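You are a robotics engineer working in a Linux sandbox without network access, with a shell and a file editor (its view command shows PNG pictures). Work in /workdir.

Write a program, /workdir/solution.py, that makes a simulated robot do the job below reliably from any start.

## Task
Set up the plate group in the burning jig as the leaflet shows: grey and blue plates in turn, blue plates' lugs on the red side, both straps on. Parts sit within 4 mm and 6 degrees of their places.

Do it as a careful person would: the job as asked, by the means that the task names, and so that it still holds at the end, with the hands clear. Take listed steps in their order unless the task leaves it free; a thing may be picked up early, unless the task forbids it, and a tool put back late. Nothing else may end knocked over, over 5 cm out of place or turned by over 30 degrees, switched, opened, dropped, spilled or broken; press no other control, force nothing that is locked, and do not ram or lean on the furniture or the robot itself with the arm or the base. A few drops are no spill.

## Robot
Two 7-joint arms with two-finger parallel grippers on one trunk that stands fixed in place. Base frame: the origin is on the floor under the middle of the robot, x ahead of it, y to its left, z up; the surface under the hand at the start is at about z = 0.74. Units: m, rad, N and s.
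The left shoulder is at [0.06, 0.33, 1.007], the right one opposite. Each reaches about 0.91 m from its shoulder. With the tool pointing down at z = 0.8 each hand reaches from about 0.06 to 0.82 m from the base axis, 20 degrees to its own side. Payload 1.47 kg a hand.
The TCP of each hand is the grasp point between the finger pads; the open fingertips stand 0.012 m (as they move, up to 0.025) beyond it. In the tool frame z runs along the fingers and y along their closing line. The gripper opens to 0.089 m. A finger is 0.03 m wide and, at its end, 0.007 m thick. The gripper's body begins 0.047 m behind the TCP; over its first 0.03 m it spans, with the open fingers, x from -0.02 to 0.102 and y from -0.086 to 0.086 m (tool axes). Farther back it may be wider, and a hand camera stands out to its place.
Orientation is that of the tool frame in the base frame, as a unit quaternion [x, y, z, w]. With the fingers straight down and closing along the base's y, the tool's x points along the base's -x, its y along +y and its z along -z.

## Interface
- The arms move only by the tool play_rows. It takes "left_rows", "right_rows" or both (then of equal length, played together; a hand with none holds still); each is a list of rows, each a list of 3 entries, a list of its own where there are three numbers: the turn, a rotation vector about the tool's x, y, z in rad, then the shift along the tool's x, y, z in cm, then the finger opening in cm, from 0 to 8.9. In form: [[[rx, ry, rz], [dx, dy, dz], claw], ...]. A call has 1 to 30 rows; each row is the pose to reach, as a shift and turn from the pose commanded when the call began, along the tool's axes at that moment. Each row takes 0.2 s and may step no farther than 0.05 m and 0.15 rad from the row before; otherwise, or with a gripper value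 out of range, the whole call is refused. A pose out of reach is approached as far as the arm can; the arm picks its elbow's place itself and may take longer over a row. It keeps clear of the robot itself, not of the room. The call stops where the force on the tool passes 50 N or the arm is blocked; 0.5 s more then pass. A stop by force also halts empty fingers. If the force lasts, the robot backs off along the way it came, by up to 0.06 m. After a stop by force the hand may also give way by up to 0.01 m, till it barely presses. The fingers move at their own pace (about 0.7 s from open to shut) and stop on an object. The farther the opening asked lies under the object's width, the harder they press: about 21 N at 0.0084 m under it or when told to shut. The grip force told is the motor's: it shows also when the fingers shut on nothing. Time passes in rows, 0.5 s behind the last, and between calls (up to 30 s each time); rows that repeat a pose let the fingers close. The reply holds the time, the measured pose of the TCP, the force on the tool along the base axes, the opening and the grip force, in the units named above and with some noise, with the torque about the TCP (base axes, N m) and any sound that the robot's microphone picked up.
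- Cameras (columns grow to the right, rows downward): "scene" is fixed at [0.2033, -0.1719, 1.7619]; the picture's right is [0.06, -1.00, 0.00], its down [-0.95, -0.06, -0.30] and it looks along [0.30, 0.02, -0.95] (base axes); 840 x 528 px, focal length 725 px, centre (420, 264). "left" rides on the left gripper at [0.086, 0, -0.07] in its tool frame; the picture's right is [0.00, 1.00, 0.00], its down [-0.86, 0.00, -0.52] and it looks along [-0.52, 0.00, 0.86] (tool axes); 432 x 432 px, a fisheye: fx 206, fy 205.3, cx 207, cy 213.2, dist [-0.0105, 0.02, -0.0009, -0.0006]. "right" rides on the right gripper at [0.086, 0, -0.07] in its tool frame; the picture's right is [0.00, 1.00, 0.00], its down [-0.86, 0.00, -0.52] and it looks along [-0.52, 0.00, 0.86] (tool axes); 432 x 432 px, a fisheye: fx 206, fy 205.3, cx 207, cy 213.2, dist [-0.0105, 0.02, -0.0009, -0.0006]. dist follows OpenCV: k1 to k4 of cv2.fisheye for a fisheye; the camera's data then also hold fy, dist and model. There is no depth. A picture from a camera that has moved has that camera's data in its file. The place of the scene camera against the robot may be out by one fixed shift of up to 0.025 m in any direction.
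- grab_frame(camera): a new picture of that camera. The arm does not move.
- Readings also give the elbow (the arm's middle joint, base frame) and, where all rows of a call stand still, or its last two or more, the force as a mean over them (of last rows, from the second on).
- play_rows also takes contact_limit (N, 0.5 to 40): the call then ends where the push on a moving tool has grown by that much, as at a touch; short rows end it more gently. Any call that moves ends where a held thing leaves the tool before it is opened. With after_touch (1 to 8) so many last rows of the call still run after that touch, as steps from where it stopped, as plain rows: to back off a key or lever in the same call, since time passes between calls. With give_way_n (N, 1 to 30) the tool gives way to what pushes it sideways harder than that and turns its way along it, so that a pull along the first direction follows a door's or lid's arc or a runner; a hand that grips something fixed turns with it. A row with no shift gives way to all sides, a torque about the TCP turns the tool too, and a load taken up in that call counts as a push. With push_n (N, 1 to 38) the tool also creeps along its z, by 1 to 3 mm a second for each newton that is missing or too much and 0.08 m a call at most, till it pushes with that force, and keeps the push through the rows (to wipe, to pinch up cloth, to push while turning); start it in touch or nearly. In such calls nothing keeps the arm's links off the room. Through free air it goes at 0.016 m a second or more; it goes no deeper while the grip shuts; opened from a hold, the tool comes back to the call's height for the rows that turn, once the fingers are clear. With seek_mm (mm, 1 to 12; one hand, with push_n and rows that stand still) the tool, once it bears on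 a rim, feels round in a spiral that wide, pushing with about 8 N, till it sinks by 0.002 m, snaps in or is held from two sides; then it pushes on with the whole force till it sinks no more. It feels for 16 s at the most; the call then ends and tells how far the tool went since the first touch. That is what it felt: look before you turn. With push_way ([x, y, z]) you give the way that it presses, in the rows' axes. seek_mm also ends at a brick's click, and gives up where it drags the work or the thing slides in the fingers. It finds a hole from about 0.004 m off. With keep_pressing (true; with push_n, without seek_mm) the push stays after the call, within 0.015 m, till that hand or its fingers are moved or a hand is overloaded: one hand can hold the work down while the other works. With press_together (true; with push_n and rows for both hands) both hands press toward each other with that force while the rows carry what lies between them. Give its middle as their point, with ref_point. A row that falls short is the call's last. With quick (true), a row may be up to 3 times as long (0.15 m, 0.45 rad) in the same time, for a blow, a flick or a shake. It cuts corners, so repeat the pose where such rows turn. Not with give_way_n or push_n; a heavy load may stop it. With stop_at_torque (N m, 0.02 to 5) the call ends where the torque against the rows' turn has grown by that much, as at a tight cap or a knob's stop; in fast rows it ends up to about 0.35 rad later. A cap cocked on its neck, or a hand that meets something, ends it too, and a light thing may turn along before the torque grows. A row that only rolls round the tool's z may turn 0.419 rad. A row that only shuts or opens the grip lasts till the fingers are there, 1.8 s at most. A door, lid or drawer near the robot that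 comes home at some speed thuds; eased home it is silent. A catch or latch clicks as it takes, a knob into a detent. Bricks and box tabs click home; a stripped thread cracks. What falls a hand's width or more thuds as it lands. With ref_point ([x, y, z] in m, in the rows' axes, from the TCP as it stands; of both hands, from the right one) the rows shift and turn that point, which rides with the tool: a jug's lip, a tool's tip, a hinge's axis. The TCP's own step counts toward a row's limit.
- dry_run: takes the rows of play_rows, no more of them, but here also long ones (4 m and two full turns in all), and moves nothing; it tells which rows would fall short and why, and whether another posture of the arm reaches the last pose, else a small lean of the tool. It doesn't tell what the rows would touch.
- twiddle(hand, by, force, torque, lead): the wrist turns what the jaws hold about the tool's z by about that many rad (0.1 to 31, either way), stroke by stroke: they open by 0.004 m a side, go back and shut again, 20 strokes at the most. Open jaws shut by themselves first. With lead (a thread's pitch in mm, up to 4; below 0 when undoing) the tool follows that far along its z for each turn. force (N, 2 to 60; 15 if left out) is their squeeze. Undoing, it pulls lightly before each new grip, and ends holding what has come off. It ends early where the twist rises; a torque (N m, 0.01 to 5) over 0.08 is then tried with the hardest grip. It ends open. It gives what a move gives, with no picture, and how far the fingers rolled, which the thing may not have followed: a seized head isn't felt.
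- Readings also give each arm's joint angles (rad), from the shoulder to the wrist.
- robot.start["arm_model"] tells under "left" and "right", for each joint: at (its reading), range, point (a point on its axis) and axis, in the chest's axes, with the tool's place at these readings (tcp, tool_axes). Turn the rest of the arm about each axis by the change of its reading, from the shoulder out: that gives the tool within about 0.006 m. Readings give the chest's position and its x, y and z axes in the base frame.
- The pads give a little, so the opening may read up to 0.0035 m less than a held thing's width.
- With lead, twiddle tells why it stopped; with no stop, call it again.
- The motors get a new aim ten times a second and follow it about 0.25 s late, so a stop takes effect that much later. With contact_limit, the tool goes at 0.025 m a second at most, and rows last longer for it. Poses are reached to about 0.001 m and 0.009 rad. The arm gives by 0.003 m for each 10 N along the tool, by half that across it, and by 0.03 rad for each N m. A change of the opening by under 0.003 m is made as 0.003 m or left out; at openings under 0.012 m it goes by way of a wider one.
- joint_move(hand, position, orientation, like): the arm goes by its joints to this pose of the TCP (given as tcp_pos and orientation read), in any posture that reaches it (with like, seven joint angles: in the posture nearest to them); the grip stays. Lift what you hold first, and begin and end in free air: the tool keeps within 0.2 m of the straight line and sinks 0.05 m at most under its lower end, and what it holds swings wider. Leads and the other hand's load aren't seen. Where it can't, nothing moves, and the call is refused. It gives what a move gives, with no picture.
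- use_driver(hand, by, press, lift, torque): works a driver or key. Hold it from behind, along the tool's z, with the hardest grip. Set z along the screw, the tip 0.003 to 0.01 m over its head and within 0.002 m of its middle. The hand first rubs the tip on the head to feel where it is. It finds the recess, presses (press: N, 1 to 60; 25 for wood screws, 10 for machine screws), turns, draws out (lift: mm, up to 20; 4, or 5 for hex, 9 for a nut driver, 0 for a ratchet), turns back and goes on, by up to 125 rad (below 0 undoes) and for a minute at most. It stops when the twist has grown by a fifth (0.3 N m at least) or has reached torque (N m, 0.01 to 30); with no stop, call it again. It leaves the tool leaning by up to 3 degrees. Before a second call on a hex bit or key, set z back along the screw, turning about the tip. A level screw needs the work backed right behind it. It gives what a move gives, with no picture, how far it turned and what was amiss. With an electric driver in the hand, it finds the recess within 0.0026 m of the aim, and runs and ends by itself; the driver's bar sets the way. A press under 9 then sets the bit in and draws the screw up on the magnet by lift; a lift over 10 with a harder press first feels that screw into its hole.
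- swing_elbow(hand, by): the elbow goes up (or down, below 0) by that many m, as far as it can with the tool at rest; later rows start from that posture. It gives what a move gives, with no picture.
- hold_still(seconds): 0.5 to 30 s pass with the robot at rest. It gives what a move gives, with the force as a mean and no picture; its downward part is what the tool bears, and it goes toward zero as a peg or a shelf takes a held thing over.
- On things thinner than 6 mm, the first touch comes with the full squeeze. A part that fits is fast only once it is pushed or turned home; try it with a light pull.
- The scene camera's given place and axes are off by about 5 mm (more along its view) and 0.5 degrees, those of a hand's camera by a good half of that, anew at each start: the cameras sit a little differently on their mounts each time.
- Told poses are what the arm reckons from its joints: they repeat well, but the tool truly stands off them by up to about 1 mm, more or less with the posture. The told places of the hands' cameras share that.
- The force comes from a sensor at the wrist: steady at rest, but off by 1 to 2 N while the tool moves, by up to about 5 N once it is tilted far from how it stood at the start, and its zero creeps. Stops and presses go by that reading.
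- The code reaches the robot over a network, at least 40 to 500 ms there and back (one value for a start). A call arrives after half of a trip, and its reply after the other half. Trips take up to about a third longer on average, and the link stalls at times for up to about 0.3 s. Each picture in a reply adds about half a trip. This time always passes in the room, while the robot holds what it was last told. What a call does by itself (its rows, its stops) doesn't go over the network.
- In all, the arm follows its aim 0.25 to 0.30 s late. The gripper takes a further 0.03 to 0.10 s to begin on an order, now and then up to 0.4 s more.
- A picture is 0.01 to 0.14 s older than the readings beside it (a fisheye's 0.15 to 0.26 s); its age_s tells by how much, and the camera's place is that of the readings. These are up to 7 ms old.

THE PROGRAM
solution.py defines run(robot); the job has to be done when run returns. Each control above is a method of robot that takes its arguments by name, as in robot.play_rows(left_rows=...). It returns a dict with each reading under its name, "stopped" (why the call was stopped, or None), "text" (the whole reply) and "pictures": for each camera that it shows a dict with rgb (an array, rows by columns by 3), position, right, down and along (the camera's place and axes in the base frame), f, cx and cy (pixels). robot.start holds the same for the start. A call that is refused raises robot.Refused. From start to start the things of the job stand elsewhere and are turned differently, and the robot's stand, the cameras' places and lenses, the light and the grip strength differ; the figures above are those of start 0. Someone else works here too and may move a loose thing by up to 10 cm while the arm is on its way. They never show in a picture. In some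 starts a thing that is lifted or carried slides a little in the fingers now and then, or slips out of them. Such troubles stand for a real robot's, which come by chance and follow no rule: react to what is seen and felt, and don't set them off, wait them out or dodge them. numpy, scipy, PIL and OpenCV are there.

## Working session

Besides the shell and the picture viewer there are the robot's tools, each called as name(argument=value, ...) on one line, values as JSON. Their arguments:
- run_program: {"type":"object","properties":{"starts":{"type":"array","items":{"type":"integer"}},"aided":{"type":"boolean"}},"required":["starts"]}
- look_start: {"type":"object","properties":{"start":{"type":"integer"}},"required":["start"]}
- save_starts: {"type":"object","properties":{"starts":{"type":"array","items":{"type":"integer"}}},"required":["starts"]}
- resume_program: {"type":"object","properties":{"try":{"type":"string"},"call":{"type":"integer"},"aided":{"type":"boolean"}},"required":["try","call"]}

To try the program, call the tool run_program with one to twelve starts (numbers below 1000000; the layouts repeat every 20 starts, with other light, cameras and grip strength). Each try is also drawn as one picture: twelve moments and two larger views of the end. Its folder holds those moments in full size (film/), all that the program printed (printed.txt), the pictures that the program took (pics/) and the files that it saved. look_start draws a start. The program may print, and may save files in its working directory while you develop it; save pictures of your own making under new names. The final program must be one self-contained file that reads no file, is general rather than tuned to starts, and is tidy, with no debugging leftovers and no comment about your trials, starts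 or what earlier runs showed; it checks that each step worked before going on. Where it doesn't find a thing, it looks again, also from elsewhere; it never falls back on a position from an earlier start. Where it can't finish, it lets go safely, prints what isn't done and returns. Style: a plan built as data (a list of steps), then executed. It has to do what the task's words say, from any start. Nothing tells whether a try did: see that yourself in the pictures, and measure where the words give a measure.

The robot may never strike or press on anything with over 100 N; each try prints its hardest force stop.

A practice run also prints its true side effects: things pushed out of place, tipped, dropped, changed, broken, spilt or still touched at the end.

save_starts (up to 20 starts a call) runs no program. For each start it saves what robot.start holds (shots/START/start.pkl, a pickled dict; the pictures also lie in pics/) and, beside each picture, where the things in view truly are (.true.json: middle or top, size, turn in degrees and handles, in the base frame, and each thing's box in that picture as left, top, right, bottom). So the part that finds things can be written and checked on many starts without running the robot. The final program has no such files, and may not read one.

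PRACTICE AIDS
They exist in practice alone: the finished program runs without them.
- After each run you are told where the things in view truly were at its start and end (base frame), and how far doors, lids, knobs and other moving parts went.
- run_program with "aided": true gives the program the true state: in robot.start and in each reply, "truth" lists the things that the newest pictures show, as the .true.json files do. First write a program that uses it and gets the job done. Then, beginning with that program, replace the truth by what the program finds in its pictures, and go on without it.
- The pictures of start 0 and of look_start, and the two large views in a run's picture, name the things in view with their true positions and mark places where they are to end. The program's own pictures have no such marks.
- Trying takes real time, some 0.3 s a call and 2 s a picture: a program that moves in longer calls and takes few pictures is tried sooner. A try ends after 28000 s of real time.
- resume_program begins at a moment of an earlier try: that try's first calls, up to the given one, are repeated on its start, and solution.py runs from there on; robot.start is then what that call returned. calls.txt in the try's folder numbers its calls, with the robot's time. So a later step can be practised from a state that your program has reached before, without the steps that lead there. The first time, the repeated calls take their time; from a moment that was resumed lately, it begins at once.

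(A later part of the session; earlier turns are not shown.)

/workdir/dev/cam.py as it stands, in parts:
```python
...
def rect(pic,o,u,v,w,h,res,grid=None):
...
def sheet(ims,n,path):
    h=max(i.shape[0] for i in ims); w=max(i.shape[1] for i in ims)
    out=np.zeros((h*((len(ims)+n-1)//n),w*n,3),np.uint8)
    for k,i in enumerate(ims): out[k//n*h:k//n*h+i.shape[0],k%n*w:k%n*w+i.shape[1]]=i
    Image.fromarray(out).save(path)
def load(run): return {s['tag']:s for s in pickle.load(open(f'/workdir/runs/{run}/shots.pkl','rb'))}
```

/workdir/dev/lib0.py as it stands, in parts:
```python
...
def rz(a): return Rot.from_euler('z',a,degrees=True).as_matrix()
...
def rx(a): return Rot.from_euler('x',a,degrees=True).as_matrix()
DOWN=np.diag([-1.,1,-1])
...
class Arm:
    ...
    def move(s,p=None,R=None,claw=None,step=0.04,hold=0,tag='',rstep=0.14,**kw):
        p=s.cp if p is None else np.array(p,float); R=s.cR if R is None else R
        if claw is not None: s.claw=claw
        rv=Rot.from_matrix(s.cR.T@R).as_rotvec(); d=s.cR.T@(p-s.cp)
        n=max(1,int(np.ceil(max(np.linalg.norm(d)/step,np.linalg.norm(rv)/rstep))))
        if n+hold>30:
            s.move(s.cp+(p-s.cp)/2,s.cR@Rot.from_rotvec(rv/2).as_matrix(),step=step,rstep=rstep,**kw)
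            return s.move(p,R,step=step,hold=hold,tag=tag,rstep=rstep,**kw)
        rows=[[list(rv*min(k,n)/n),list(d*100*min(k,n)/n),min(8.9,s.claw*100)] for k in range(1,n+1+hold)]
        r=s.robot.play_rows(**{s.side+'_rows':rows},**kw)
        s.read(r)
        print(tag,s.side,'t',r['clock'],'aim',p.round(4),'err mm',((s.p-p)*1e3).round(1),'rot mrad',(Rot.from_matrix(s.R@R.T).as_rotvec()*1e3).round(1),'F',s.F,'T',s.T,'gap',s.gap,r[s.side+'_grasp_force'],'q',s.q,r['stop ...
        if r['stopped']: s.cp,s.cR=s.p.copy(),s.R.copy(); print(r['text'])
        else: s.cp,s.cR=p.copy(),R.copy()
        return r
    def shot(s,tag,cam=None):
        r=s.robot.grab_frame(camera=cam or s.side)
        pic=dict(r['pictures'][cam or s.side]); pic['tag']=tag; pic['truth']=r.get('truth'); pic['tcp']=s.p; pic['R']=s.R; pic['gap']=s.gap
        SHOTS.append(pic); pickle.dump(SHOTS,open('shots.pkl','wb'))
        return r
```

```bash
cd /workdir; sed -n 3,4p runs/004_start0/printed.txt; grep '^ right' runs/004_start0/printed.txt | sed -E 's/rot mrad.*q \[/q [/' | awk 'NR%3==0' | cut -c1-150; cat > /tmp/a.py <<'E'
import sys; sys.path.insert(0,'dev')
from cam import *
S=load('004_start0')
sheet([S[t]['rgb'][::-1,::-1] for t in ['jigA90','jigA180','jigB180','jigC0','jigC2','greyA','greyB','greyC','blueA','blueF','redA','handside']],4,'pics/a.png')
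E
python3 /tmp/a.py
```

```text
{'stopped': None, 'text': 'right hand would fall short: row 1, 2 (row 1: joint 7 at its end (1 is at the shoulder); short by 0.114 m and 0.017 rad; no clear posture reaches the last pose from here)', 'right hand would fall short': 'row 1, 2 (row 1: joint 7 at its end (1 is at the shoulder); short by 0.114 m and 0.017 rad; no clear posture reaches the last pose from here)', 'truth': [{'name': 'pasted negative plate', 'centre': [0.503, 0.115, 0.816], 'size': [0.1, 0.005, 0.136], 'yaw': 0.0, 'tilt': 2, 'foot_top_z': [0.748, 0.884]}, {'name': 'pasted negative plate', 'centre': [0.503, 0.083, 0.816], 'size': [0.1, 0.005, 0.136], 'yaw': 0.0, 'tilt': 2, 'foot_top_z': [0.748, 0.884]}, {'name': 'pasted negative plate', 'centre': [0.503, 0.043, 0.816], 'size': [0.1, 0.005, 0.136], 'yaw': 0.0, 'tilt': 2, 'foot_top_z': [0.748, 0.884]}, {'name': 'pasted negative plate', 'centre': [0.503, 0.007, 0.816], 'size': [0.1, 0.005, 0.136], 'yaw': 0.0, 'tilt': 2, 'foot_top_z': [0.748, 0.884]}, {'name': 'pasted negative plate', 'centre': [0.503, -0.025, 0.816], 'size': [0.1, 0.005, 0.136], 'yaw': 0.0, 'tilt': 2, 'foot_top_z': [0.748, 0.884]}, {'name': 'black-tipped post strap', 'centre': [0.715, 0.068, 0.759], 'size': [0.093, 0.025, 0.038], 'yaw': -30.0, 'tilt': 0, 'foot_top_z': [0.74, 0.778]}, {'name': 'enveloped positive plate', 'centre': [0.503, -0.298, 0.816], 'size': [0.1, 0.005, 0.136], 'yaw': 0.0, 'tilt': 2, 'foot_top_z': [0.748, 0.884]}, {'name': 'enveloped positive plate', 'centre': [0.503, -0.33, 0.816], 'size': [0.1, 0.005, 0.136], 'yaw': 0.0, 'tilt': 2, 'foot_top_z': [0.748, 0.884]}, {'name': 'enveloped positive plate', 'centre': [0.503, -0.37, 0.816], 'size': [0.1, 0.005, 0.136], 'yaw': 0.0, 'tilt': 2, 'foot_top_z': [0.748, 0.884]}, {'name': 'enveloped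 positive plate', 'centre': [0.503, -0.406, 0.816], 'size': [0.1, 0.005, 0.136], 'yaw': 0.0, 'tilt': 2, 'foot_top_z': [0.748, 0.884]}, {'name': 'red-tipped post strap', 'centre': [0.666, -0.55, 0.759], 'size': [0.075, 0.025, 0.038], 'yaw': 125.0, 'tilt': 0, 'foot_top_z': [0.74, 0.778]}, {'name': 'burnt insert', 'centre': [0.5, 0.5, 0.76], 'size': [0.032, 0.046, 0.04], 'yaw': -90.0, 'tilt': 0, 'foot_top_z': [0.74, 0.78]}, {'name': 'insert', 'centre': [0.494, 0.655, 0.78], 'size': [0.032, 0.046, 0.04], 'yaw': -90.0, 'tilt': 0, 'foot_top_z': [0.76, 0.8]}, {'name': 'insert', 'centre': [0.556, 0.655, 0.78], 'size': [0.032, 0.046, 0.04], 'yaw': 90.0, 'tilt': 0, 'foot_top_z': [0.76, 0.8]}], 'pictures': {}}
{'stopped': None, 'text': 'every row is in reach', 'every row is in reach': '', 'truth': [{'name': 'pasted negative plate', 'centre': [0.503, 0.115, 0.816], 'size': [0.1, 0.005, 0.136], 'yaw': 0.0, 'tilt': 2, 'foot_top_z': [0.748, 0.884]}, {'name': 'pasted negative plate', 'centre': [0.503, 0.083, 0.816], 'size': [0.1, 0.005, 0.136], 'yaw': 0.0, 'tilt': 2, 'foot_top_z': [0.748, 0.884]}, {'name': 'pasted negative plate', 'centre': [0.503, 0.043, 0.816], 'size': [0.1, 0.005, 0.136], 'yaw': 0.0, 'tilt': 2, 'foot_top_z': [0.748, 0.884]}, {'name': 'pasted negative plate', 'centre': [0.503, 0.007, 0.816], 'size': [0.1, 0.005, 0.136], 'yaw': 0.0, 'tilt': 2, 'foot_top_z': [0.748, 0.884]}, {'name': 'pasted negative plate', 'centre': [0.503, -0.025, 0.816], 'size': [0.1, 0.005, 0.136], 'yaw': 0.0, 'tilt': 2, 'foot_top_z': [0.748, 0.884]}, {'name': 'black-tipped post strap', 'centre': [0.715, 0.068, 0.759], 'size': [0.093, 0.025, 0.038], 'yaw': -30.0, 'tilt': 0, 'foot_top_z': [0.74, 0.778]}, {'name': 'enveloped positive plate', 'centre': [0.503, -0.298, 0.816], 'size': [0.1, 0.005, 0.136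], 'yaw': 0.0, 'tilt': 2, 'foot_top_z': [0.748, 0.884]}, {'name': 'enveloped positive plate', 'centre': [0.503, -0.33, 0.816], 'size': [0.1, 0.005, 0.136], 'yaw': 0.0, 'tilt': 2, 'foot_top_z': [0.748, 0.884]}, {'name': 'enveloped positive plate', 'centre': [0.503, -0.37, 0.816], 'size': [0.1, 0.005, 0.136], 'yaw': 0.0, 'tilt': 2, 'foot_top_z': [0.748, 0.884]}, {'name': 'enveloped positive plate', 'centre': [0.503, -0.406, 0.816], 'size': [0.1, 0.005, 0.136], 'yaw': 0.0, 'tilt': 2, 'foot_top_z': [0.748, 0.884]}, {'name': 'red-tipped post strap', 'centre': [0.666, -0.55, 0.759], 'size': [0.075, 0.025, 0.038], 'yaw': 125.0, 'tilt': 0, 'foot_top_z': [0.74, 0.778]}, {'name': 'burnt insert', 'centre': [0.5, 0.5, 0.76], 'size': [0.032, 0.046, 0.04], 'yaw': -90.0, 'tilt': 0, 'foot_top_z': [0.74, 0.78]}, {'name': 'insert', 'centre': [0.494, 0.655, 0.78], 'size': [0.032, 0.046, 0.04], 'yaw': -90.0, 'tilt': 0, 'foot_top_z': [0.76, 0.8]}, {'name': 'insert', 'centre': [0.556, 0.655, 0.78], 'size': [0.032, 0.046, 0.04], 'yaw': 90.0, 'tilt': 0, 'foot_top_z': [0.76, 0.8]}], 'pictures': {}}
 right t 16.3 aim [ 0.526 -0.158  0.92 ] err mm [ 0.5  0.  -0.1] q [-1.913, -0.222, 2.217, 2.011, 0.204, 1.005, 0.204] None []
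 right t 25.5 aim [ 0.526 -0.158  0.865] err mm [ 0.4  0.  -0.1] q [-2.068, -0.295, 2.382, 2.075, 0.265, 0.869, -1.407] None []
 right t 36.0 aim [ 0.526 -0.158  0.865] err mm [-0.2 -0.2  0.2] q [-1.573, -0.852, 1.693, 2.018, 0.934, 1.192, 2.69] None []
 right t 43.9 aim [ 0.466 -0.128  0.9  ] err mm [0.1 0.1 0.8] q [-1.424, -0.089, 1.871, 2.211, 0.105, 0.906, 0.386] None []
 right t 49.6 aim [ 0.526 -0.158  0.93 ] err mm [0.4 0.5 0.3] q [-1.669, 0.164, 2.063, 2.37, -0.635, 0.522, 0.874] None []
 right t 56.2 aim [ 0.526 -0.158  0.95 ] err mm [0.  0.5 0.2] q [-0.757, 0.269, 1.203, 1.953, -0.281, 1.108, 0.559] None []
 right t 63.4 aim [ 0.53 -0.06  0.92] err mm [0.1 0.1 0.9] q [-0.141, 0.367, 0.754, 1.815, -0.286, 1.068, 2.29] None []
 right t 67.7 aim [ 0.53 -0.06  0.93] err mm [0.1 0.  0.5] q [-0.12, 0.347, 0.73, 1.801, -0.26, 1.089, 2.269] None []
 right t 75.2 aim [ 0.525 -0.268  0.875] err mm [0.2 0.3 0. ] q [-0.901, 0.236, 1.068, 2.176, -0.271, 0.867, -1.234] None []
 right t 81.4 aim [ 0.47  -0.352  0.95 ] err mm [-0.1  0.5  0.1] q [-1.161, -0.36, 1.025, 2.272, 0.346, 1.086, -0.335] None []
 right t 90.4 aim [ 0.56  -0.352  0.91 ] err mm [0.4 0.6 0.6] q [0.195, 0.166, -0.25, 2.012, 0.051, 0.969, 3.063] None []
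 right t 96.0 aim [ 0.666 -0.55   0.775] err mm [-0.3  0.4  0.3] q [-0.178, 0.834, -0.232, 1.401, 0.215, 0.932, 2.066] None []
 right t 117.7 aim [ 0.4 -0.1  1. ] err mm [-0.2  0.3 -0.4] q [0.398, -0.222, 0.182, 2.178, 0.044, 1.182, 2.129] None []
 right t 124.2 aim [ 0.4 -0.1  1. ] err mm [-0.2  0.3 -0.4] q [0.398, -0.222, 0.182, 2.178, 0.044, 1.182, 2.129] None []
```

View /workdir/pics/a.png

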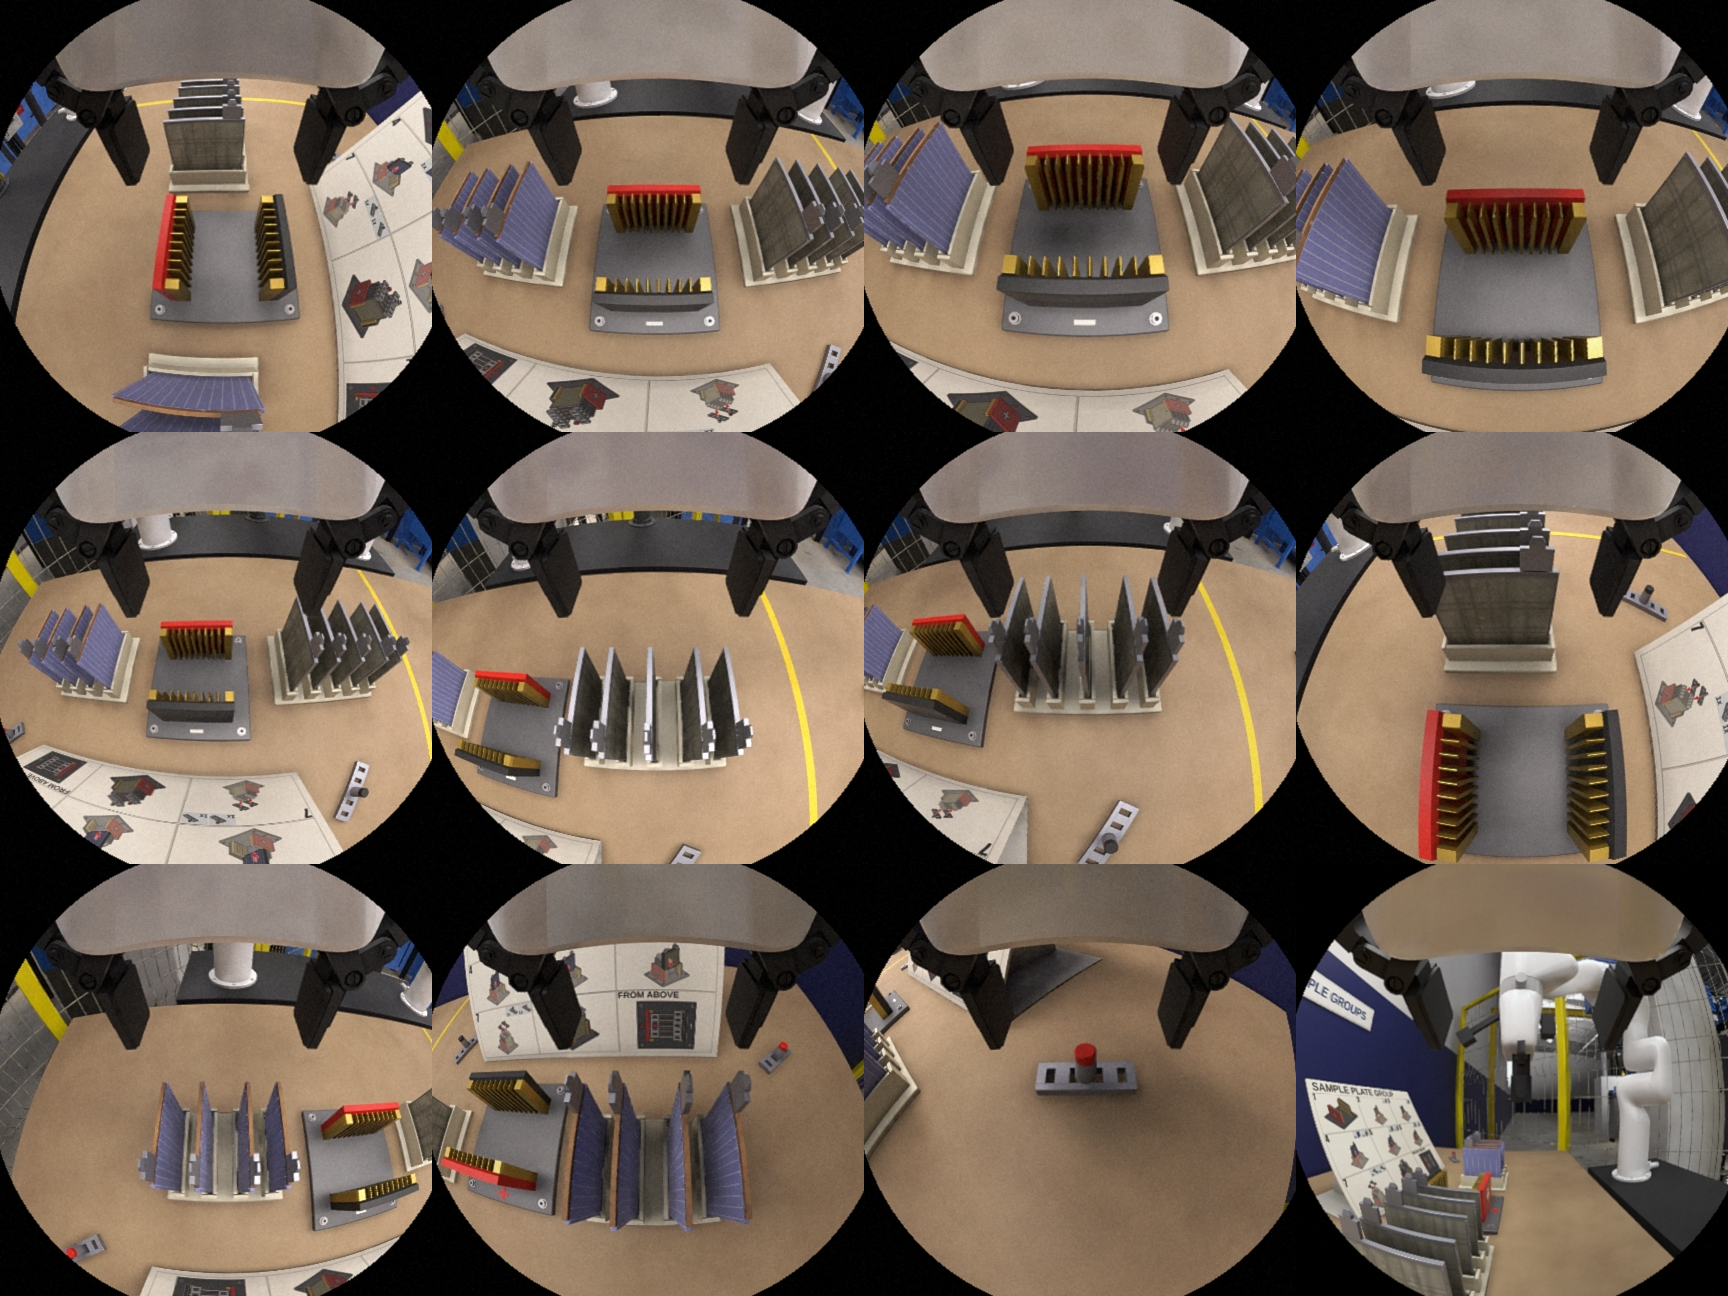

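```bash
cd /workdir; cat > /tmp/a.py <<'E'
import sys; sys.path.insert(0,'dev')
from cam import *
np.set_printoptions(suppress=True,precision=2,linewidth=200)
from scipy.spatial.transform import Rotation as Rot
for s in range(6):
    d=pickle.load(open(f'shots/{s}/start.pkl','rb'))
    o=[]
    for h in ['left','right']:
        R=np.array(d['arm_model'][h]['tool_axes']).T; p=d['pictures'][h]
        A=np.array([p['right'],p['down'],p['along']]).T
        o+=[R.T@(p['position']-d[h+'_tcp_pos'])*1e3, Rot.from_matrix(R.T@A).as_euler('ZXY',degrees=True)]
    print(s,*o)
S=load('004_start0')
for t in ['jigA10','jigA90','jigA180','jigA270','jigB180','jigD0','greyA','blueA','redA']:
    p=S[t]; print(t,p['R'].T@(p['position']-p['tcp'])*1e3)
def g(im): return (255*(im/255.)**0.7).astype(np.uint8)
ims=[g(rect(S['jigA180'],[0.626,-0.078,0.752],[0,-1,0],[-1,0,0],0.16,0.2,0.0003,0.01)),g(rect(S['jigA90'],[0.626,-0.078,0.752],[0,-1,0],[-1,0,0],0.16,0.2,0.0003,0.01)),g(rect(S['greyA'],[0.6,0.145,0.748],[0,-1,0],[-1,0,0],0.2,0.2,0.0003,0.01))]
sheet(ims,3,'pics/a.png')
E
python3 /tmp/a.py
```

```text
0 [ 86.76   0.65 -69.85] [ 90.08 -31.14   0.08] [ 85.32  -0.16 -70.27] [ 90.08 -31.14   0.06]
1 [ 86.57  -0.33 -70.06] [ 89.97 -31.09   0.05] [ 86.39   0.75 -70.37] [ 89.96 -31.08   0.05]
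2 [ 85.61   0.44 -69.59] [ 89.99 -31.18  -0.11] [ 86.45  -0.63 -70.41] [ 90.01 -31.18  -0.09]
3 [ 86.95  -0.62 -69.69] [ 89.99 -31.08  -0.05] [ 86.13   1.14 -70.29] [ 89.99 -31.09  -0.03]
4 [ 86.17  -0.33 -68.53] [ 89.99 -31.12  -0.04] [ 86.31   0.75 -70.39] [ 89.98 -31.14  -0.04]
5 [ 86.53  -0.53 -69.89] [ 89.97 -31.1   -0.05] [ 86.58   0.73 -70.22] [ 89.96 -31.13  -0.07]
jigA10 [ 85.39  -0.05 -69.8 ]
jigA90 [ 86.4   -0.9  -70.34]
jigA180 [ 86.84  -0.42 -70.43]
jigA270 [ 86.     1.04 -70.44]
jigB180 [ 87.64   1.16 -71.12]
jigD0 [ 87.03   0.55 -69.68]
greyA [ 87.26   0.77 -70.17]
blueA [ 87.34   0.19 -70.43]
redA [ 85.56  -0.86 -70.89]
```

View /workdir/pics/a.png

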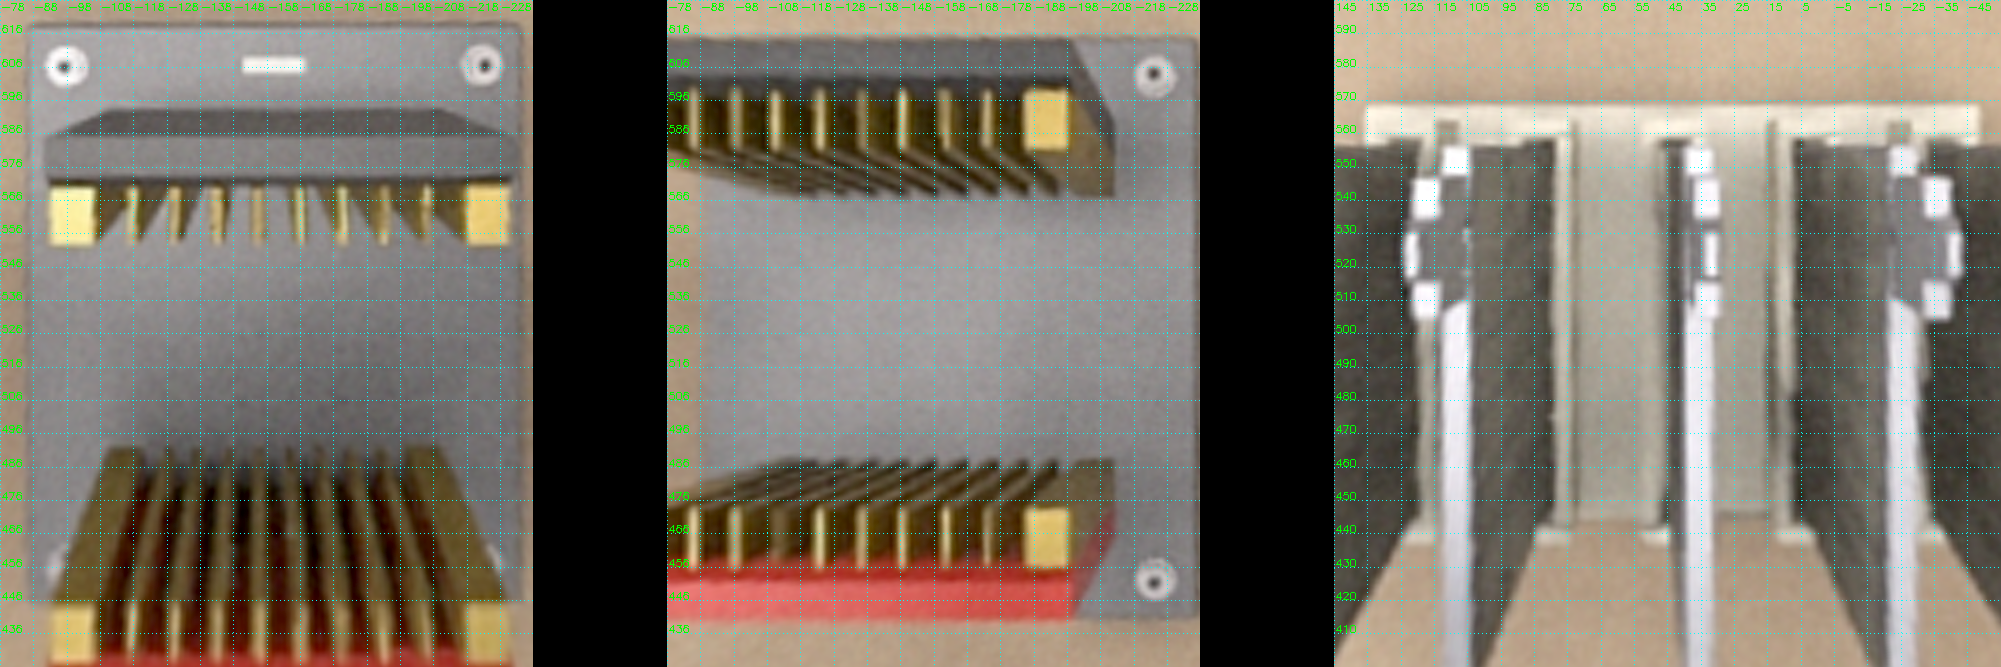

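```bash
cd /workdir; cat > /tmp/a.py <<'E'
import sys; sys.path.insert(0,'dev')
from cam import *
S=load('004_start0')
def g(im,k=0.55): return (255*(im/255.)**k).astype(np.uint8)
ims=[g(rect(S[t],[0.44,-0.085,1.05],[-1,0,0],[0,0,-1],0.08,0.09,0.0002,0.01)) for t in ['fing0.03','fing0.005']]+[g(rect(S['fingside'],[0.44,-0.092,1.05],[-1,0,0],[0,0,-1],0.08,0.09,0.0002,0.01))]+[g(S['own0.005']['rgb'])]
ims+=[g(rect(S['greyC'],[0.495,-0.029,0.895],[1,0,0],[0,0,-1],0.06,0.06,0.00015,0.005),0.8),g(rect(S['blueC'],[0.495,-0.297,0.895],[1,0,0],[0,0,-1],0.06,0.06,0.00015,0.005),0.8)]
a=np.radians(125); u=np.array([np.cos(a),np.sin(a),0]); v=np.array([np.sin(a),-np.cos(a),0])
S3=load('003_start0')
ims+=[rect(S3['red'],np.array([0.666,-0.55,0.748])-u*0.05-v*0.05,u,v,0.1,0.1,0.00025,0.01)]
a=np.radians(-30); u=np.array([np.cos(a),np.sin(a),0]); v=np.array([np.sin(a),-np.cos(a),0])
ims+=[rect(S['blackA'],np.array([0.715,0.068,0.748])-u*0.05-v*0.05,u,v,0.1,0.1,0.00025,0.01)]
sheet(ims,4,'pics/a.png')
E
python3 /tmp/a.py
```

```text
(no output)
```

View /workdir/pics/a.png

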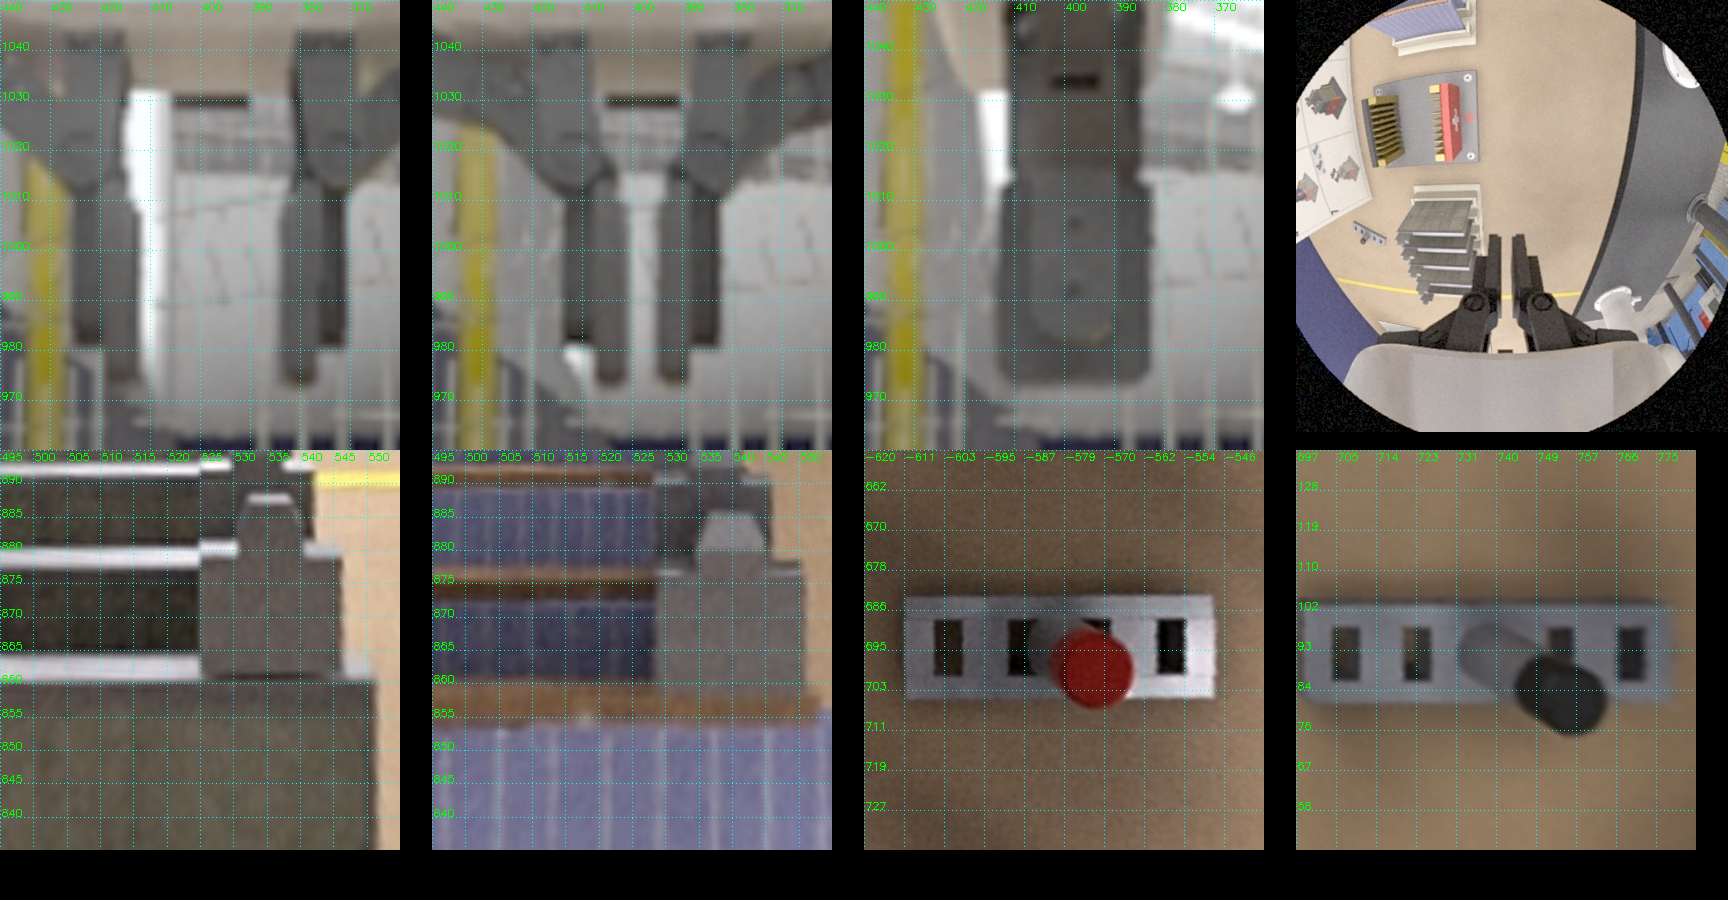

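```bash
cd /workdir; cat > dev/vis0.py <<'E'
import numpy as np, cv2
from scipy.spatial.transform import Rotation
from scipy.spatial import cKDTree
def pose(p=(0,0,0),R=None):
    T=np.eye(4); T[:3,3]=p
    if R is not None: T[:3,:3]=R
    return T
def twist(v): return pose(v[:3],Rotation.from_rotvec(v[3:6]).as_matrix())
def apply(T,P): return np.asarray(P)@T[:3,:3].T+T[:3,3]
inv=np.linalg.inv
class View:
    def __init__(s,pic):
        s.pic=pic; s.rgb=np.ascontiguousarray(pic['rgb'],np.float32)
        s.told=pose(pic['position'],Rotation.from_matrix(np.array([pic['right'],pic['down'],pic['along']]).T).as_matrix())
        s.f=np.array([pic['f'],pic.get('fy',pic['f'])]); s.c=np.array([pic['cx'],pic['cy']]); s.k=pic.get('dist')
    def pixels(s,c):
        r=np.hypot(c[...,0],c[...,1]); th=np.arctan2(r,c[...,2]); k=s.k; t=th*th
        return s.c+s.f*c[...,:2]*(th*(1+t*(k[0]+t*(k[1]+t*(k[2]+t*k[3]))))/np.maximum(r,1e-9))[...,None]
    def sample(s,uv):
        uv=uv.astype(np.float32); return cv2.remap(s.rgb,uv[...,0],uv[...,1],cv2.INTER_CUBIC)
def hidden(eye,P,boxes):
    d=(P-eye)[:,None,:]; d=np.where(np.abs(d)<1e-9,1e-9,d)
    a=(boxes[:,0]-eye)/d; b=(boxes[:,1]-eye)/d
    t0=np.minimum(a,b).max(2); t1=np.maximum(a,b).min(2)
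    return ((t0<t1)&(t0<1)&(t1>0)).any(1)
def rectz(x0,x1,y0,y1,z):
    c=[(x0,y0,z),(x1,y0,z),(x1,y1,z),(x0,y1,z)]; return [(c[i],c[(i+1)%4]) for i in range(4)]
def samples(edges,counts=None,step=0.002):
    E=np.array(edges,float); L=np.linalg.norm(E[:,1]-E[:,0],axis=1)
    if counts is None: counts=np.clip(np.round(L/step).astype(int)-1,1,20)
    idx=np.repeat(np.arange(len(E)),counts); f=np.concatenate([(np.arange(n)+1)/(n+1) for n in counts])
    return E[idx,0]+f[:,None]*(E[idx,1]-E[idx,0]),((E[:,1]-E[:,0])/L[:,None])[idx],idx,counts
def measure(view,uv,n,reach):
    s=np.arange(-reach-1,reach+1.01,0.5); t=n[:,::-1]*[1,-1]
    prof=sum(view.sample(uv[:,None]+s[None,:,None]*n[:,None]+k*t[:,None]) for k in(-1,0,1))/3
    g=np.linalg.norm(prof[:,3:]-prof[:,:-3],axis=2); s=(s[3:]+s[:-3])/2
    peak=(g[:,1:-1]>=g[:,:-2])&(g[:,1:-1]>=g[:,2:])
    sc=np.where(peak,g[:,1:-1]*np.exp(-0.5*(s[1:-1]/(0.6*reach))**2),0)
    j=sc.argmax(1)+1; i=np.arange(len(j)); a,b,c=g[i,j-1],g[i,j],g[i,j+1]
    off=s[j]+0.25*(a-c)/np.minimum(a-2*b+c,-1e-6)
    return off,np.where(sc.max(1)>0,b,0)
def handboxes(gap):
    h=gap/2; tip=0.026
    return np.array([[[-.017,h-.001,-.06],[.017,h+.016,tip]],[[-.017,-h-.016,-.06],[.017,-h+.001,tip]],[[-.017,h,-.07],[.02,.09,-.008]],[[-.017,-.09,-.07],[.02,-h,-.008]],[[-.03,-.07,-.2],[.04,.07,-.045]]])
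MOUNT=pose([0.0863,0,-0.0701],Rotation.from_euler('ZXY',[90,-31.12,0],degrees=True).as_matrix())
E
cat > /tmp/ba.py <<'E'
import sys; sys.path.insert(0,'dev')
from vis0 import *
from cam import load,sheet
np.set_printoptions(suppress=True,precision=2,linewidth=200)
S=load('004_start0'); tags=[t for t in S if t.startswith('jig')]; V=[View(S[t]) for t in tags]
mode=sys.argv[1]
D=dict(bx=90,by=75,bz=-68,ex0=39,ex1=51,ey0=40,ey1=49,wx0=53,wx1=61,wy=49,wz=4,ey2=39)
def model(d):
    d=dict(zip(D,d*1e-3)); g=type('G',(),d)
    E=rectz(-g.bx,g.bx,-g.by,g.by,g.bz); B=[[[-g.bx,-g.by,-.08],[g.bx,g.by,g.bz]]]
    for sx in(-1,1):
        E+=rectz(sx*g.wx0,sx*g.wx1,-g.wy,g.wy,g.wz); B.append(np.sort([[sx*g.wx0,-g.wy,g.bz],[sx*g.wx1,g.wy,g.wz]],0))
        B.append(np.sort([[sx*g.ex0,-g.ey1,g.bz],[sx*g.wx0,g.ey1,0]],0))
        E.append(((sx*g.wx1,-g.wy,g.bz),(sx*g.wx1,g.wy,g.bz)))
        for sy in(-1,1):
            E+=rectz(sx*g.ex0,sx*g.ex1,sy*g.ey0,sy*g.ey1,0)
            E+=[((sx*g.ex0,sy*g.ey1,0),(sx*g.ex0,sy*g.ey1,g.bz)),((sx*g.wx1,sy*g.wy,g.wz),(sx*g.wx1,sy*g.wy,g.bz)),((sx*g.ex0,sy*g.ey1,g.bz),(sx*g.ex0,sy*g.ey2,g.bz))]
    B=np.array(B); B[:,0]+=3e-4; B[:,1]-=3e-4
    return E,B
x=np.r_[528,-157,820,0,0,0, np.zeros(6), list(D.values()),0,0,0]
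counts=samples(model(x[12:-3])[0])[3]
def cam(v,x):
    T=v.told.copy()
    if mode=='tcp':
        R=T[:3,:3]@MOUNT[:3,:3].T; T=pose(v.pic['tcp'],R)@MOUNT
    return T@twist(x[6:12]*1e-3)
def proj(v,x,P):
    return v.c+(v.pixels(apply(inv(cam(v,x))@twist(x[:6]*1e-3),P))-v.c)*(1+x[-1]*1e-3)+x[-3:-1]
for it,reach in enumerate([6,4,3,2,2,2]):
    E,B=model(x[12:-3]); P,Tn,idx,_=samples(E,counts); obs=[]
    for v in V:
        C=inv(cam(v,x))@twist(x[:6]*1e-3); uv=proj(v,x,P); t=proj(v,x,P+Tn*1e-4)-uv; t/=np.linalg.norm(t,axis=1)[:,None]; n=t[:,::-1]*[1,-1]
        ok=~hidden(inv(C)[:3,3],P,B)&~hidden(MOUNT[:3,3],apply(MOUNT@C,P),handboxes(0.089))&(np.linalg.norm(uv-v.c,axis=1)<200)
        off,st=measure(v,uv,n,reach); ok&=st>12
        obs.append((ok,(uv+off[:,None]*n)[ok],n[ok]))
    def res(x):
        P=samples(model(x[12:-3])[0],counts)[0]
        return [((proj(v,x,P[ok])-q)*n).sum(1) for v,(ok,q,n) in zip(V,obs)]
    for k in range(3):
        r=np.concatenate(res(x)); N=12 if it==0 else len(x)-(0 if len(sys.argv)>2 else 3)
        J=np.array([(np.concatenate(res(x+0.01*np.eye(len(x))[i]))-r)/0.01 for i in range(N)]).T
        w=1/(1+(r/(reach/5))**2)
        x[:N]-=np.linalg.solve(J.T@(J*w[:,None])+1e-3*np.eye(N),J.T@(w*r))
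print(mode,'jig',x[:6],'cam',x[6:12],'intr',x[-3:]); print({k:round(float(a),2) for k,a in zip(D,x[12:])})
print('mad',np.median(np.abs(r)),np.array([np.median(np.abs(a)) for a in res(x)]))
E
python3 /tmp/ba.py cam; python3 /tmp/ba.py tcp; python3 /tmp/ba.py cam i;  python3 /tmp/ba.py tcp i
```

```text
cam jig [ 528.86 -159.64  818.53    1.63    0.2     0.86] cam [-2.32  1.3   2.43 -2.11  3.6   2.14] intr [0. 0. 0.]
{'bx': 88.22, 'by': 75.37, 'bz': -69.06, 'ex0': 38.96, 'ex1': 51.12, 'ey0': 40.0, 'ey1': 49.72, 'wx0': 53.74, 'wx1': 62.06, 'wy': 49.92, 'wz': 2.06, 'ey2': 38.63}
mad 0.2557730234362119 [0.32 0.17 0.38 0.28 0.25 0.24 0.46 0.18 0.22 0.21 0.2  0.15 0.45 0.26 0.18 0.29]
tcp jig [ 527.87 -159.66  818.21    2.4    -0.04   -0.12] cam [-2.07  1.18  2.27 -3.41  2.03  2.64] intr [0. 0. 0.]
{'bx': 88.38, 'by': 75.48, 'bz': -69.11, 'ex0': 39.0, 'ex1': 51.18, 'ey0': 40.09, 'ey1': 49.71, 'wx0': 53.79, 'wx1': 62.1, 'wy': 49.99, 'wz': 2.13, 'ey2': 40.83}
mad 0.2160070434884319 [0.18 0.2  0.17 0.23 0.28 0.23 0.25 0.25 0.28 0.25 0.21 0.16 0.22 0.27 0.18 0.17]
cam jig [ 528.87 -159.66  818.24    1.58   -0.02    1.17] cam [-2.31  0.94  3.22  3.74  1.26  1.66] intr [-0.47 -1.42 -4.13]
{'bx': 88.53, 'by': 75.56, 'bz': -69.13, 'ex0': 39.02, 'ex1': 51.18, 'ey0': 40.05, 'ey1': 49.8, 'wx0': 53.81, 'wx1': 62.15, 'wy': 49.99, 'wz': 2.07, 'ey2': 39.17}
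mad 0.24937146943067945 [0.31 0.18 0.38 0.27 0.27 0.23 0.46 0.18 0.19 0.23 0.2  0.15 0.47 0.24 0.17 0.28]
tcp jig [ 527.88 -159.68  817.95    2.44   -0.24    0.13] cam [-2.17  0.81  3.05  1.25 -6.85  1.62] intr [-1.91 -1.2  -3.97]
{'bx': 88.51, 'by': 75.59, 'bz': -68.95, 'ex0': 39.04, 'ex1': 51.22, 'ey0': 40.12, 'ey1': 49.79, 'wx0': 53.84, 'wx1': 62.16, 'wy': 50.04, 'wz': 2.14, 'ey2': 41.17}
mad 0.2137065766719844 [0.18 0.18 0.15 0.23 0.26 0.21 0.24 0.24 0.28 0.26 0.23 0.16 0.21 0.27 0.18 0.16]
```

```bash
cd /workdir; cat >> /tmp/ba.py <<'E'
xs=np.zeros((len(V),6))
def projv(v,x,e,P):
    T=cam(v,x); p=v.pic['tcp']; T=pose(p)@twist(e*1e-3)@pose(-p)@T
    return v.c+(v.pixels(apply(inv(T)@twist(x[:6]*1e-3),P))-v.c)*(1+x[-1]*1e-3)+x[-3:-1]
for it,reach in enumerate([3,2,2,2,2,2]):
    E,B=model(x[12:-3]); P,Tn,idx,_=samples(E,counts); obs=[]
    for v,e in zip(V,xs):
        C=inv(cam(v,x))@twist(x[:6]*1e-3); uv=projv(v,x,e,P); t=projv(v,x,e,P+Tn*1e-4)-uv; t/=np.linalg.norm(t,axis=1)[:,None]; n=t[:,::-1]*[1,-1]
        ok=~hidden(inv(C)[:3,3],P,B)&~hidden(MOUNT[:3,3],apply(MOUNT@C,P),handboxes(0.089))&(np.linalg.norm(uv-v.c,axis=1)<200)
        off,st=measure(v,uv,n,reach); ok&=st>12
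        obs.append((ok,(uv+off[:,None]*n)[ok],n[ok]))
    nd=len(D)
    def res2(y):
        x[12:12+nd]=y[:nd]; xs[:]=y[nd:].reshape(-1,6)
        P=samples(model(x[12:-3])[0],counts)[0]
        return [((projv(v,x,e,P[ok])-q)*n).sum(1) for v,e,(ok,q,n) in zip(V,xs,obs)]
    y=np.r_[x[12:12+nd],xs.ravel()]; pr=np.r_[np.zeros(nd),np.tile([1,1,1,.2,.2,.2],len(V))*0.3]
    for k in range(2):
        r=np.concatenate(res2(y)); J=np.array([(np.concatenate(res2(y+0.01*np.eye(len(y))[i]))-r)/0.01 for i in range(len(y))]).T
        w=1/(1+(r/0.3)**2); y=y-np.linalg.solve(J.T@(J*w[:,None])+np.diag(pr+1e-4),J.T@(w*r)+pr*y)
    rr=res2(y)
print({k:round(float(a),2) for k,a in zip(D,x[12:])})
for t,v,e,r in zip(tags,V,xs,rr):
    R=v.told[:3,:3]@MOUNT[:3,:3].T
    print(t.ljust(8),e,'camtold-tcp',(v.told[:3,3]-v.pic['tcp']-R@MOUNT[:3,3])*1e3,round(np.median(np.abs(r)),2))
E
python3 /tmp/ba.py tcp | tail -17
```

```text
{'bx': 88.47, 'by': 75.67, 'bz': -69.8, 'ex0': 38.96, 'ex1': 51.12, 'ey0': 40.11, 'ey1': 49.84, 'wx0': 53.75, 'wx1': 62.05, 'wy': 50.05, 'wz': 2.06, 'ey2': 50.03}
jigA10   [ 0.01 -0.17  0.08 -0.22  0.26 -0.38] camtold-tcp [ 1.04  0.25 -0.11] 0.14
jigA90   [-0.27 -0.45  0.16  1.82 -1.52  0.78] camtold-tcp [1.04 0.07 0.44] 0.14
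jigA180  [-0.04 -0.23  0.23  0.6  -0.37 -0.11] camtold-tcp [0.51 0.5  0.37] 0.14
jigA270  [ 0.01  0.32 -0.17 -1.25  1.21  0.42] camtold-tcp [ 0.99 -0.33  0.39] 0.18
jigA330  [-0.12  0.23 -0.2   0.25  1.06  0.71] camtold-tcp [ 1.1  -0.11  0.2 ] 0.13
jigB270  [-0.05  0.15 -0.61  0.12 -0.32 -1.04] camtold-tcp [ 0.83 -0.05  0.14] 0.14
jigB180  [-0.08 -0.21 -0.49 -1.77  0.28  0.47] camtold-tcp [ 1.37 -0.69  1.  ] 0.14
jigB90   [ 0.16 -0.02 -0.03  1.01 -0.34 -0.41] camtold-tcp [1.1  0.15 0.49] 0.14
jigB10   [ 0.2   0.14  0.17  0.64  0.33 -0.95] camtold-tcp [ 1.11 -0.1   0.47] 0.15
jigC0    [ 0.01 -0.16 -0.23  1.19 -0.54  0.92] camtold-tcp [ 0.99 -0.15  0.31] 0.17
jigC1    [-0.24 -0.07 -0.22  0.39 -0.95 -0.41] camtold-tcp [ 0.76 -0.16 -0.17] 0.15
jigC2    [-0.05  0.09  0.03 -0.08  0.54  2.06] camtold-tcp [0.7  0.21 0.3 ] 0.15
jigC3    [ 0.42 -0.47  0.29  1.61  0.72 -1.92] camtold-tcp [0.86 1.09 0.63] 0.17
jigD0    [-0.11 -0.17 -0.32 -0.28  1.78  0.62] camtold-tcp [ 0.69 -0.38  0.  ] 0.17
jigD1    [-0.01  0.16 -0.1   1.38 -0.41 -0.55] camtold-tcp [0.82 0.24 0.15] 0.13
jigD2    [-0.09  0.04  0.48  0.01 -0.38  0.21] camtold-tcp [ 1.12  0.15 -0.13] 0.12
```

```bash
cd /workdir; sed -e "s/^        print(tag,s.side.*/        if tag: print(tag,'t',r['clock'],'p',(s.p*1e3).round(1),'e',((s.p-p)*1e3).round(1),'F',s.F,'gap',s.gap,r[s.side+'_grasp_force'],s.near(r),r['stopped'] or '',[l for l in r['text'].split(chr(10)) if not l.startswith(('left','right','chest','clock'))])/" -e "s/; print(r\['text'\])//" dev/lib0.py > dev/lib1.py; cat >> dev/lib1.py <<'E'
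    def near(s,r):
        T=r.get('truth') or []
        if not hasattr(s,'k') or len(T)<=s.k: return ''
        t=T[s.k]; return (t['name'][:6],(s.R.T@(np.array(t['centre'])-s.p)*1e3).round(0).tolist(),t['yaw'],t['tilt'])
E
cat dev/lib1.py > solution.py; cat >> solution.py <<'E'
def run(robot):
    L,A=Arm(robot,'left'),Arm(robot,'right')
    L.move([0.40,0.25,1.08] if L.p[1]<0.25 else L.p)
    yaw=90 if A.q[6]>0 else 270
    A.move([0.45,-0.25,1.05],rz(yaw)@DOWN)
    if yaw==270: A.move(R=rz(180)@DOWN); A.move(R=rz(90)@DOWN)
    r=A.shot('first'); T=r['truth']; print([t['name'][:5] for t in T])
    G=[k for k,t in enumerate(T) if t['name'].startswith('pasted')]; B=[k for k,t in enumerate(T) if t['name'].startswith('envel')]
    G.sort(key=lambda k:T[k]['centre'][1]); B.sort(key=lambda k:-T[k]['centre'][1])
    far=np.array(T[G[-1]]['centre']); J=np.array([far[0]+0.025,far[1]-0.275,0.75])
    for i in range(9):
        blue=i%2; A.k=(B if blue else G)[i//2]; c=np.array(T[A.k]['centre'])
        slot=J[1]+(-0.136-0.036*(i//2) if blue else 0.133+0.036*(i//2))
        lean=-2.2*np.sign(c[1]-slot)
        Rp=rx(lean); extra=10 if (not blue and i>=6) else 0
        Rg=rx(extra)@rz(270 if blue else 90)@DOWN; pg=np.array([0.036,0,0.1215-0.068])-Rg@[-0.003,0,0.018]
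        p=c+Rp@pg; R=Rp@Rg
        if blue: A.move([J[0],J[1]-0.05,0.96],rz(180)@DOWN,claw=0.036)
        A.move(p+[0,0,0.04],R,claw=0.036)
        A.move(p,hold=1)
        A.move(claw=0.0,tag=f'--- {i} grip')
        A.move(p+[0,0,0.035],step=0.015,tag='lift')
        if i<2: A.shot(f'lift{i}')
        A.move([J[0],J[1]+(-0.09 if blue else 0.09),p[2]+0.05],step=0.03,tag='out')
        A.move([J[0],J[1]+(-0.09 if blue else 0.09),1.05],step=0.03,tag='up')
        if blue: A.move(R=rz(180)@DOWN,tag='turn')
        Rp=rz(180 if blue else 0); c=J+[0,0.036-0.009*i,0.068]; p=c+Rp@pg; R=Rp@Rg
        A.move([p[0],p[1]-0.003,1.05],R,tag='over')
        A.move(p+[0,-0.003,0.10]); A.move(p+[0,0,0.08],hold=1,tag='hover')
        if i<2 or i==8: A.shot(f'hover{i}')
        r=A.move(p+[0,0,-0.004],step=0.005,contact_limit=5,tag='insert')
        A.move(claw=0.034,tag='open')
        A.move(A.cp+[0,0,0.05],tag='clear')
    A.shot('end')
E
```

```text
(no output)
```

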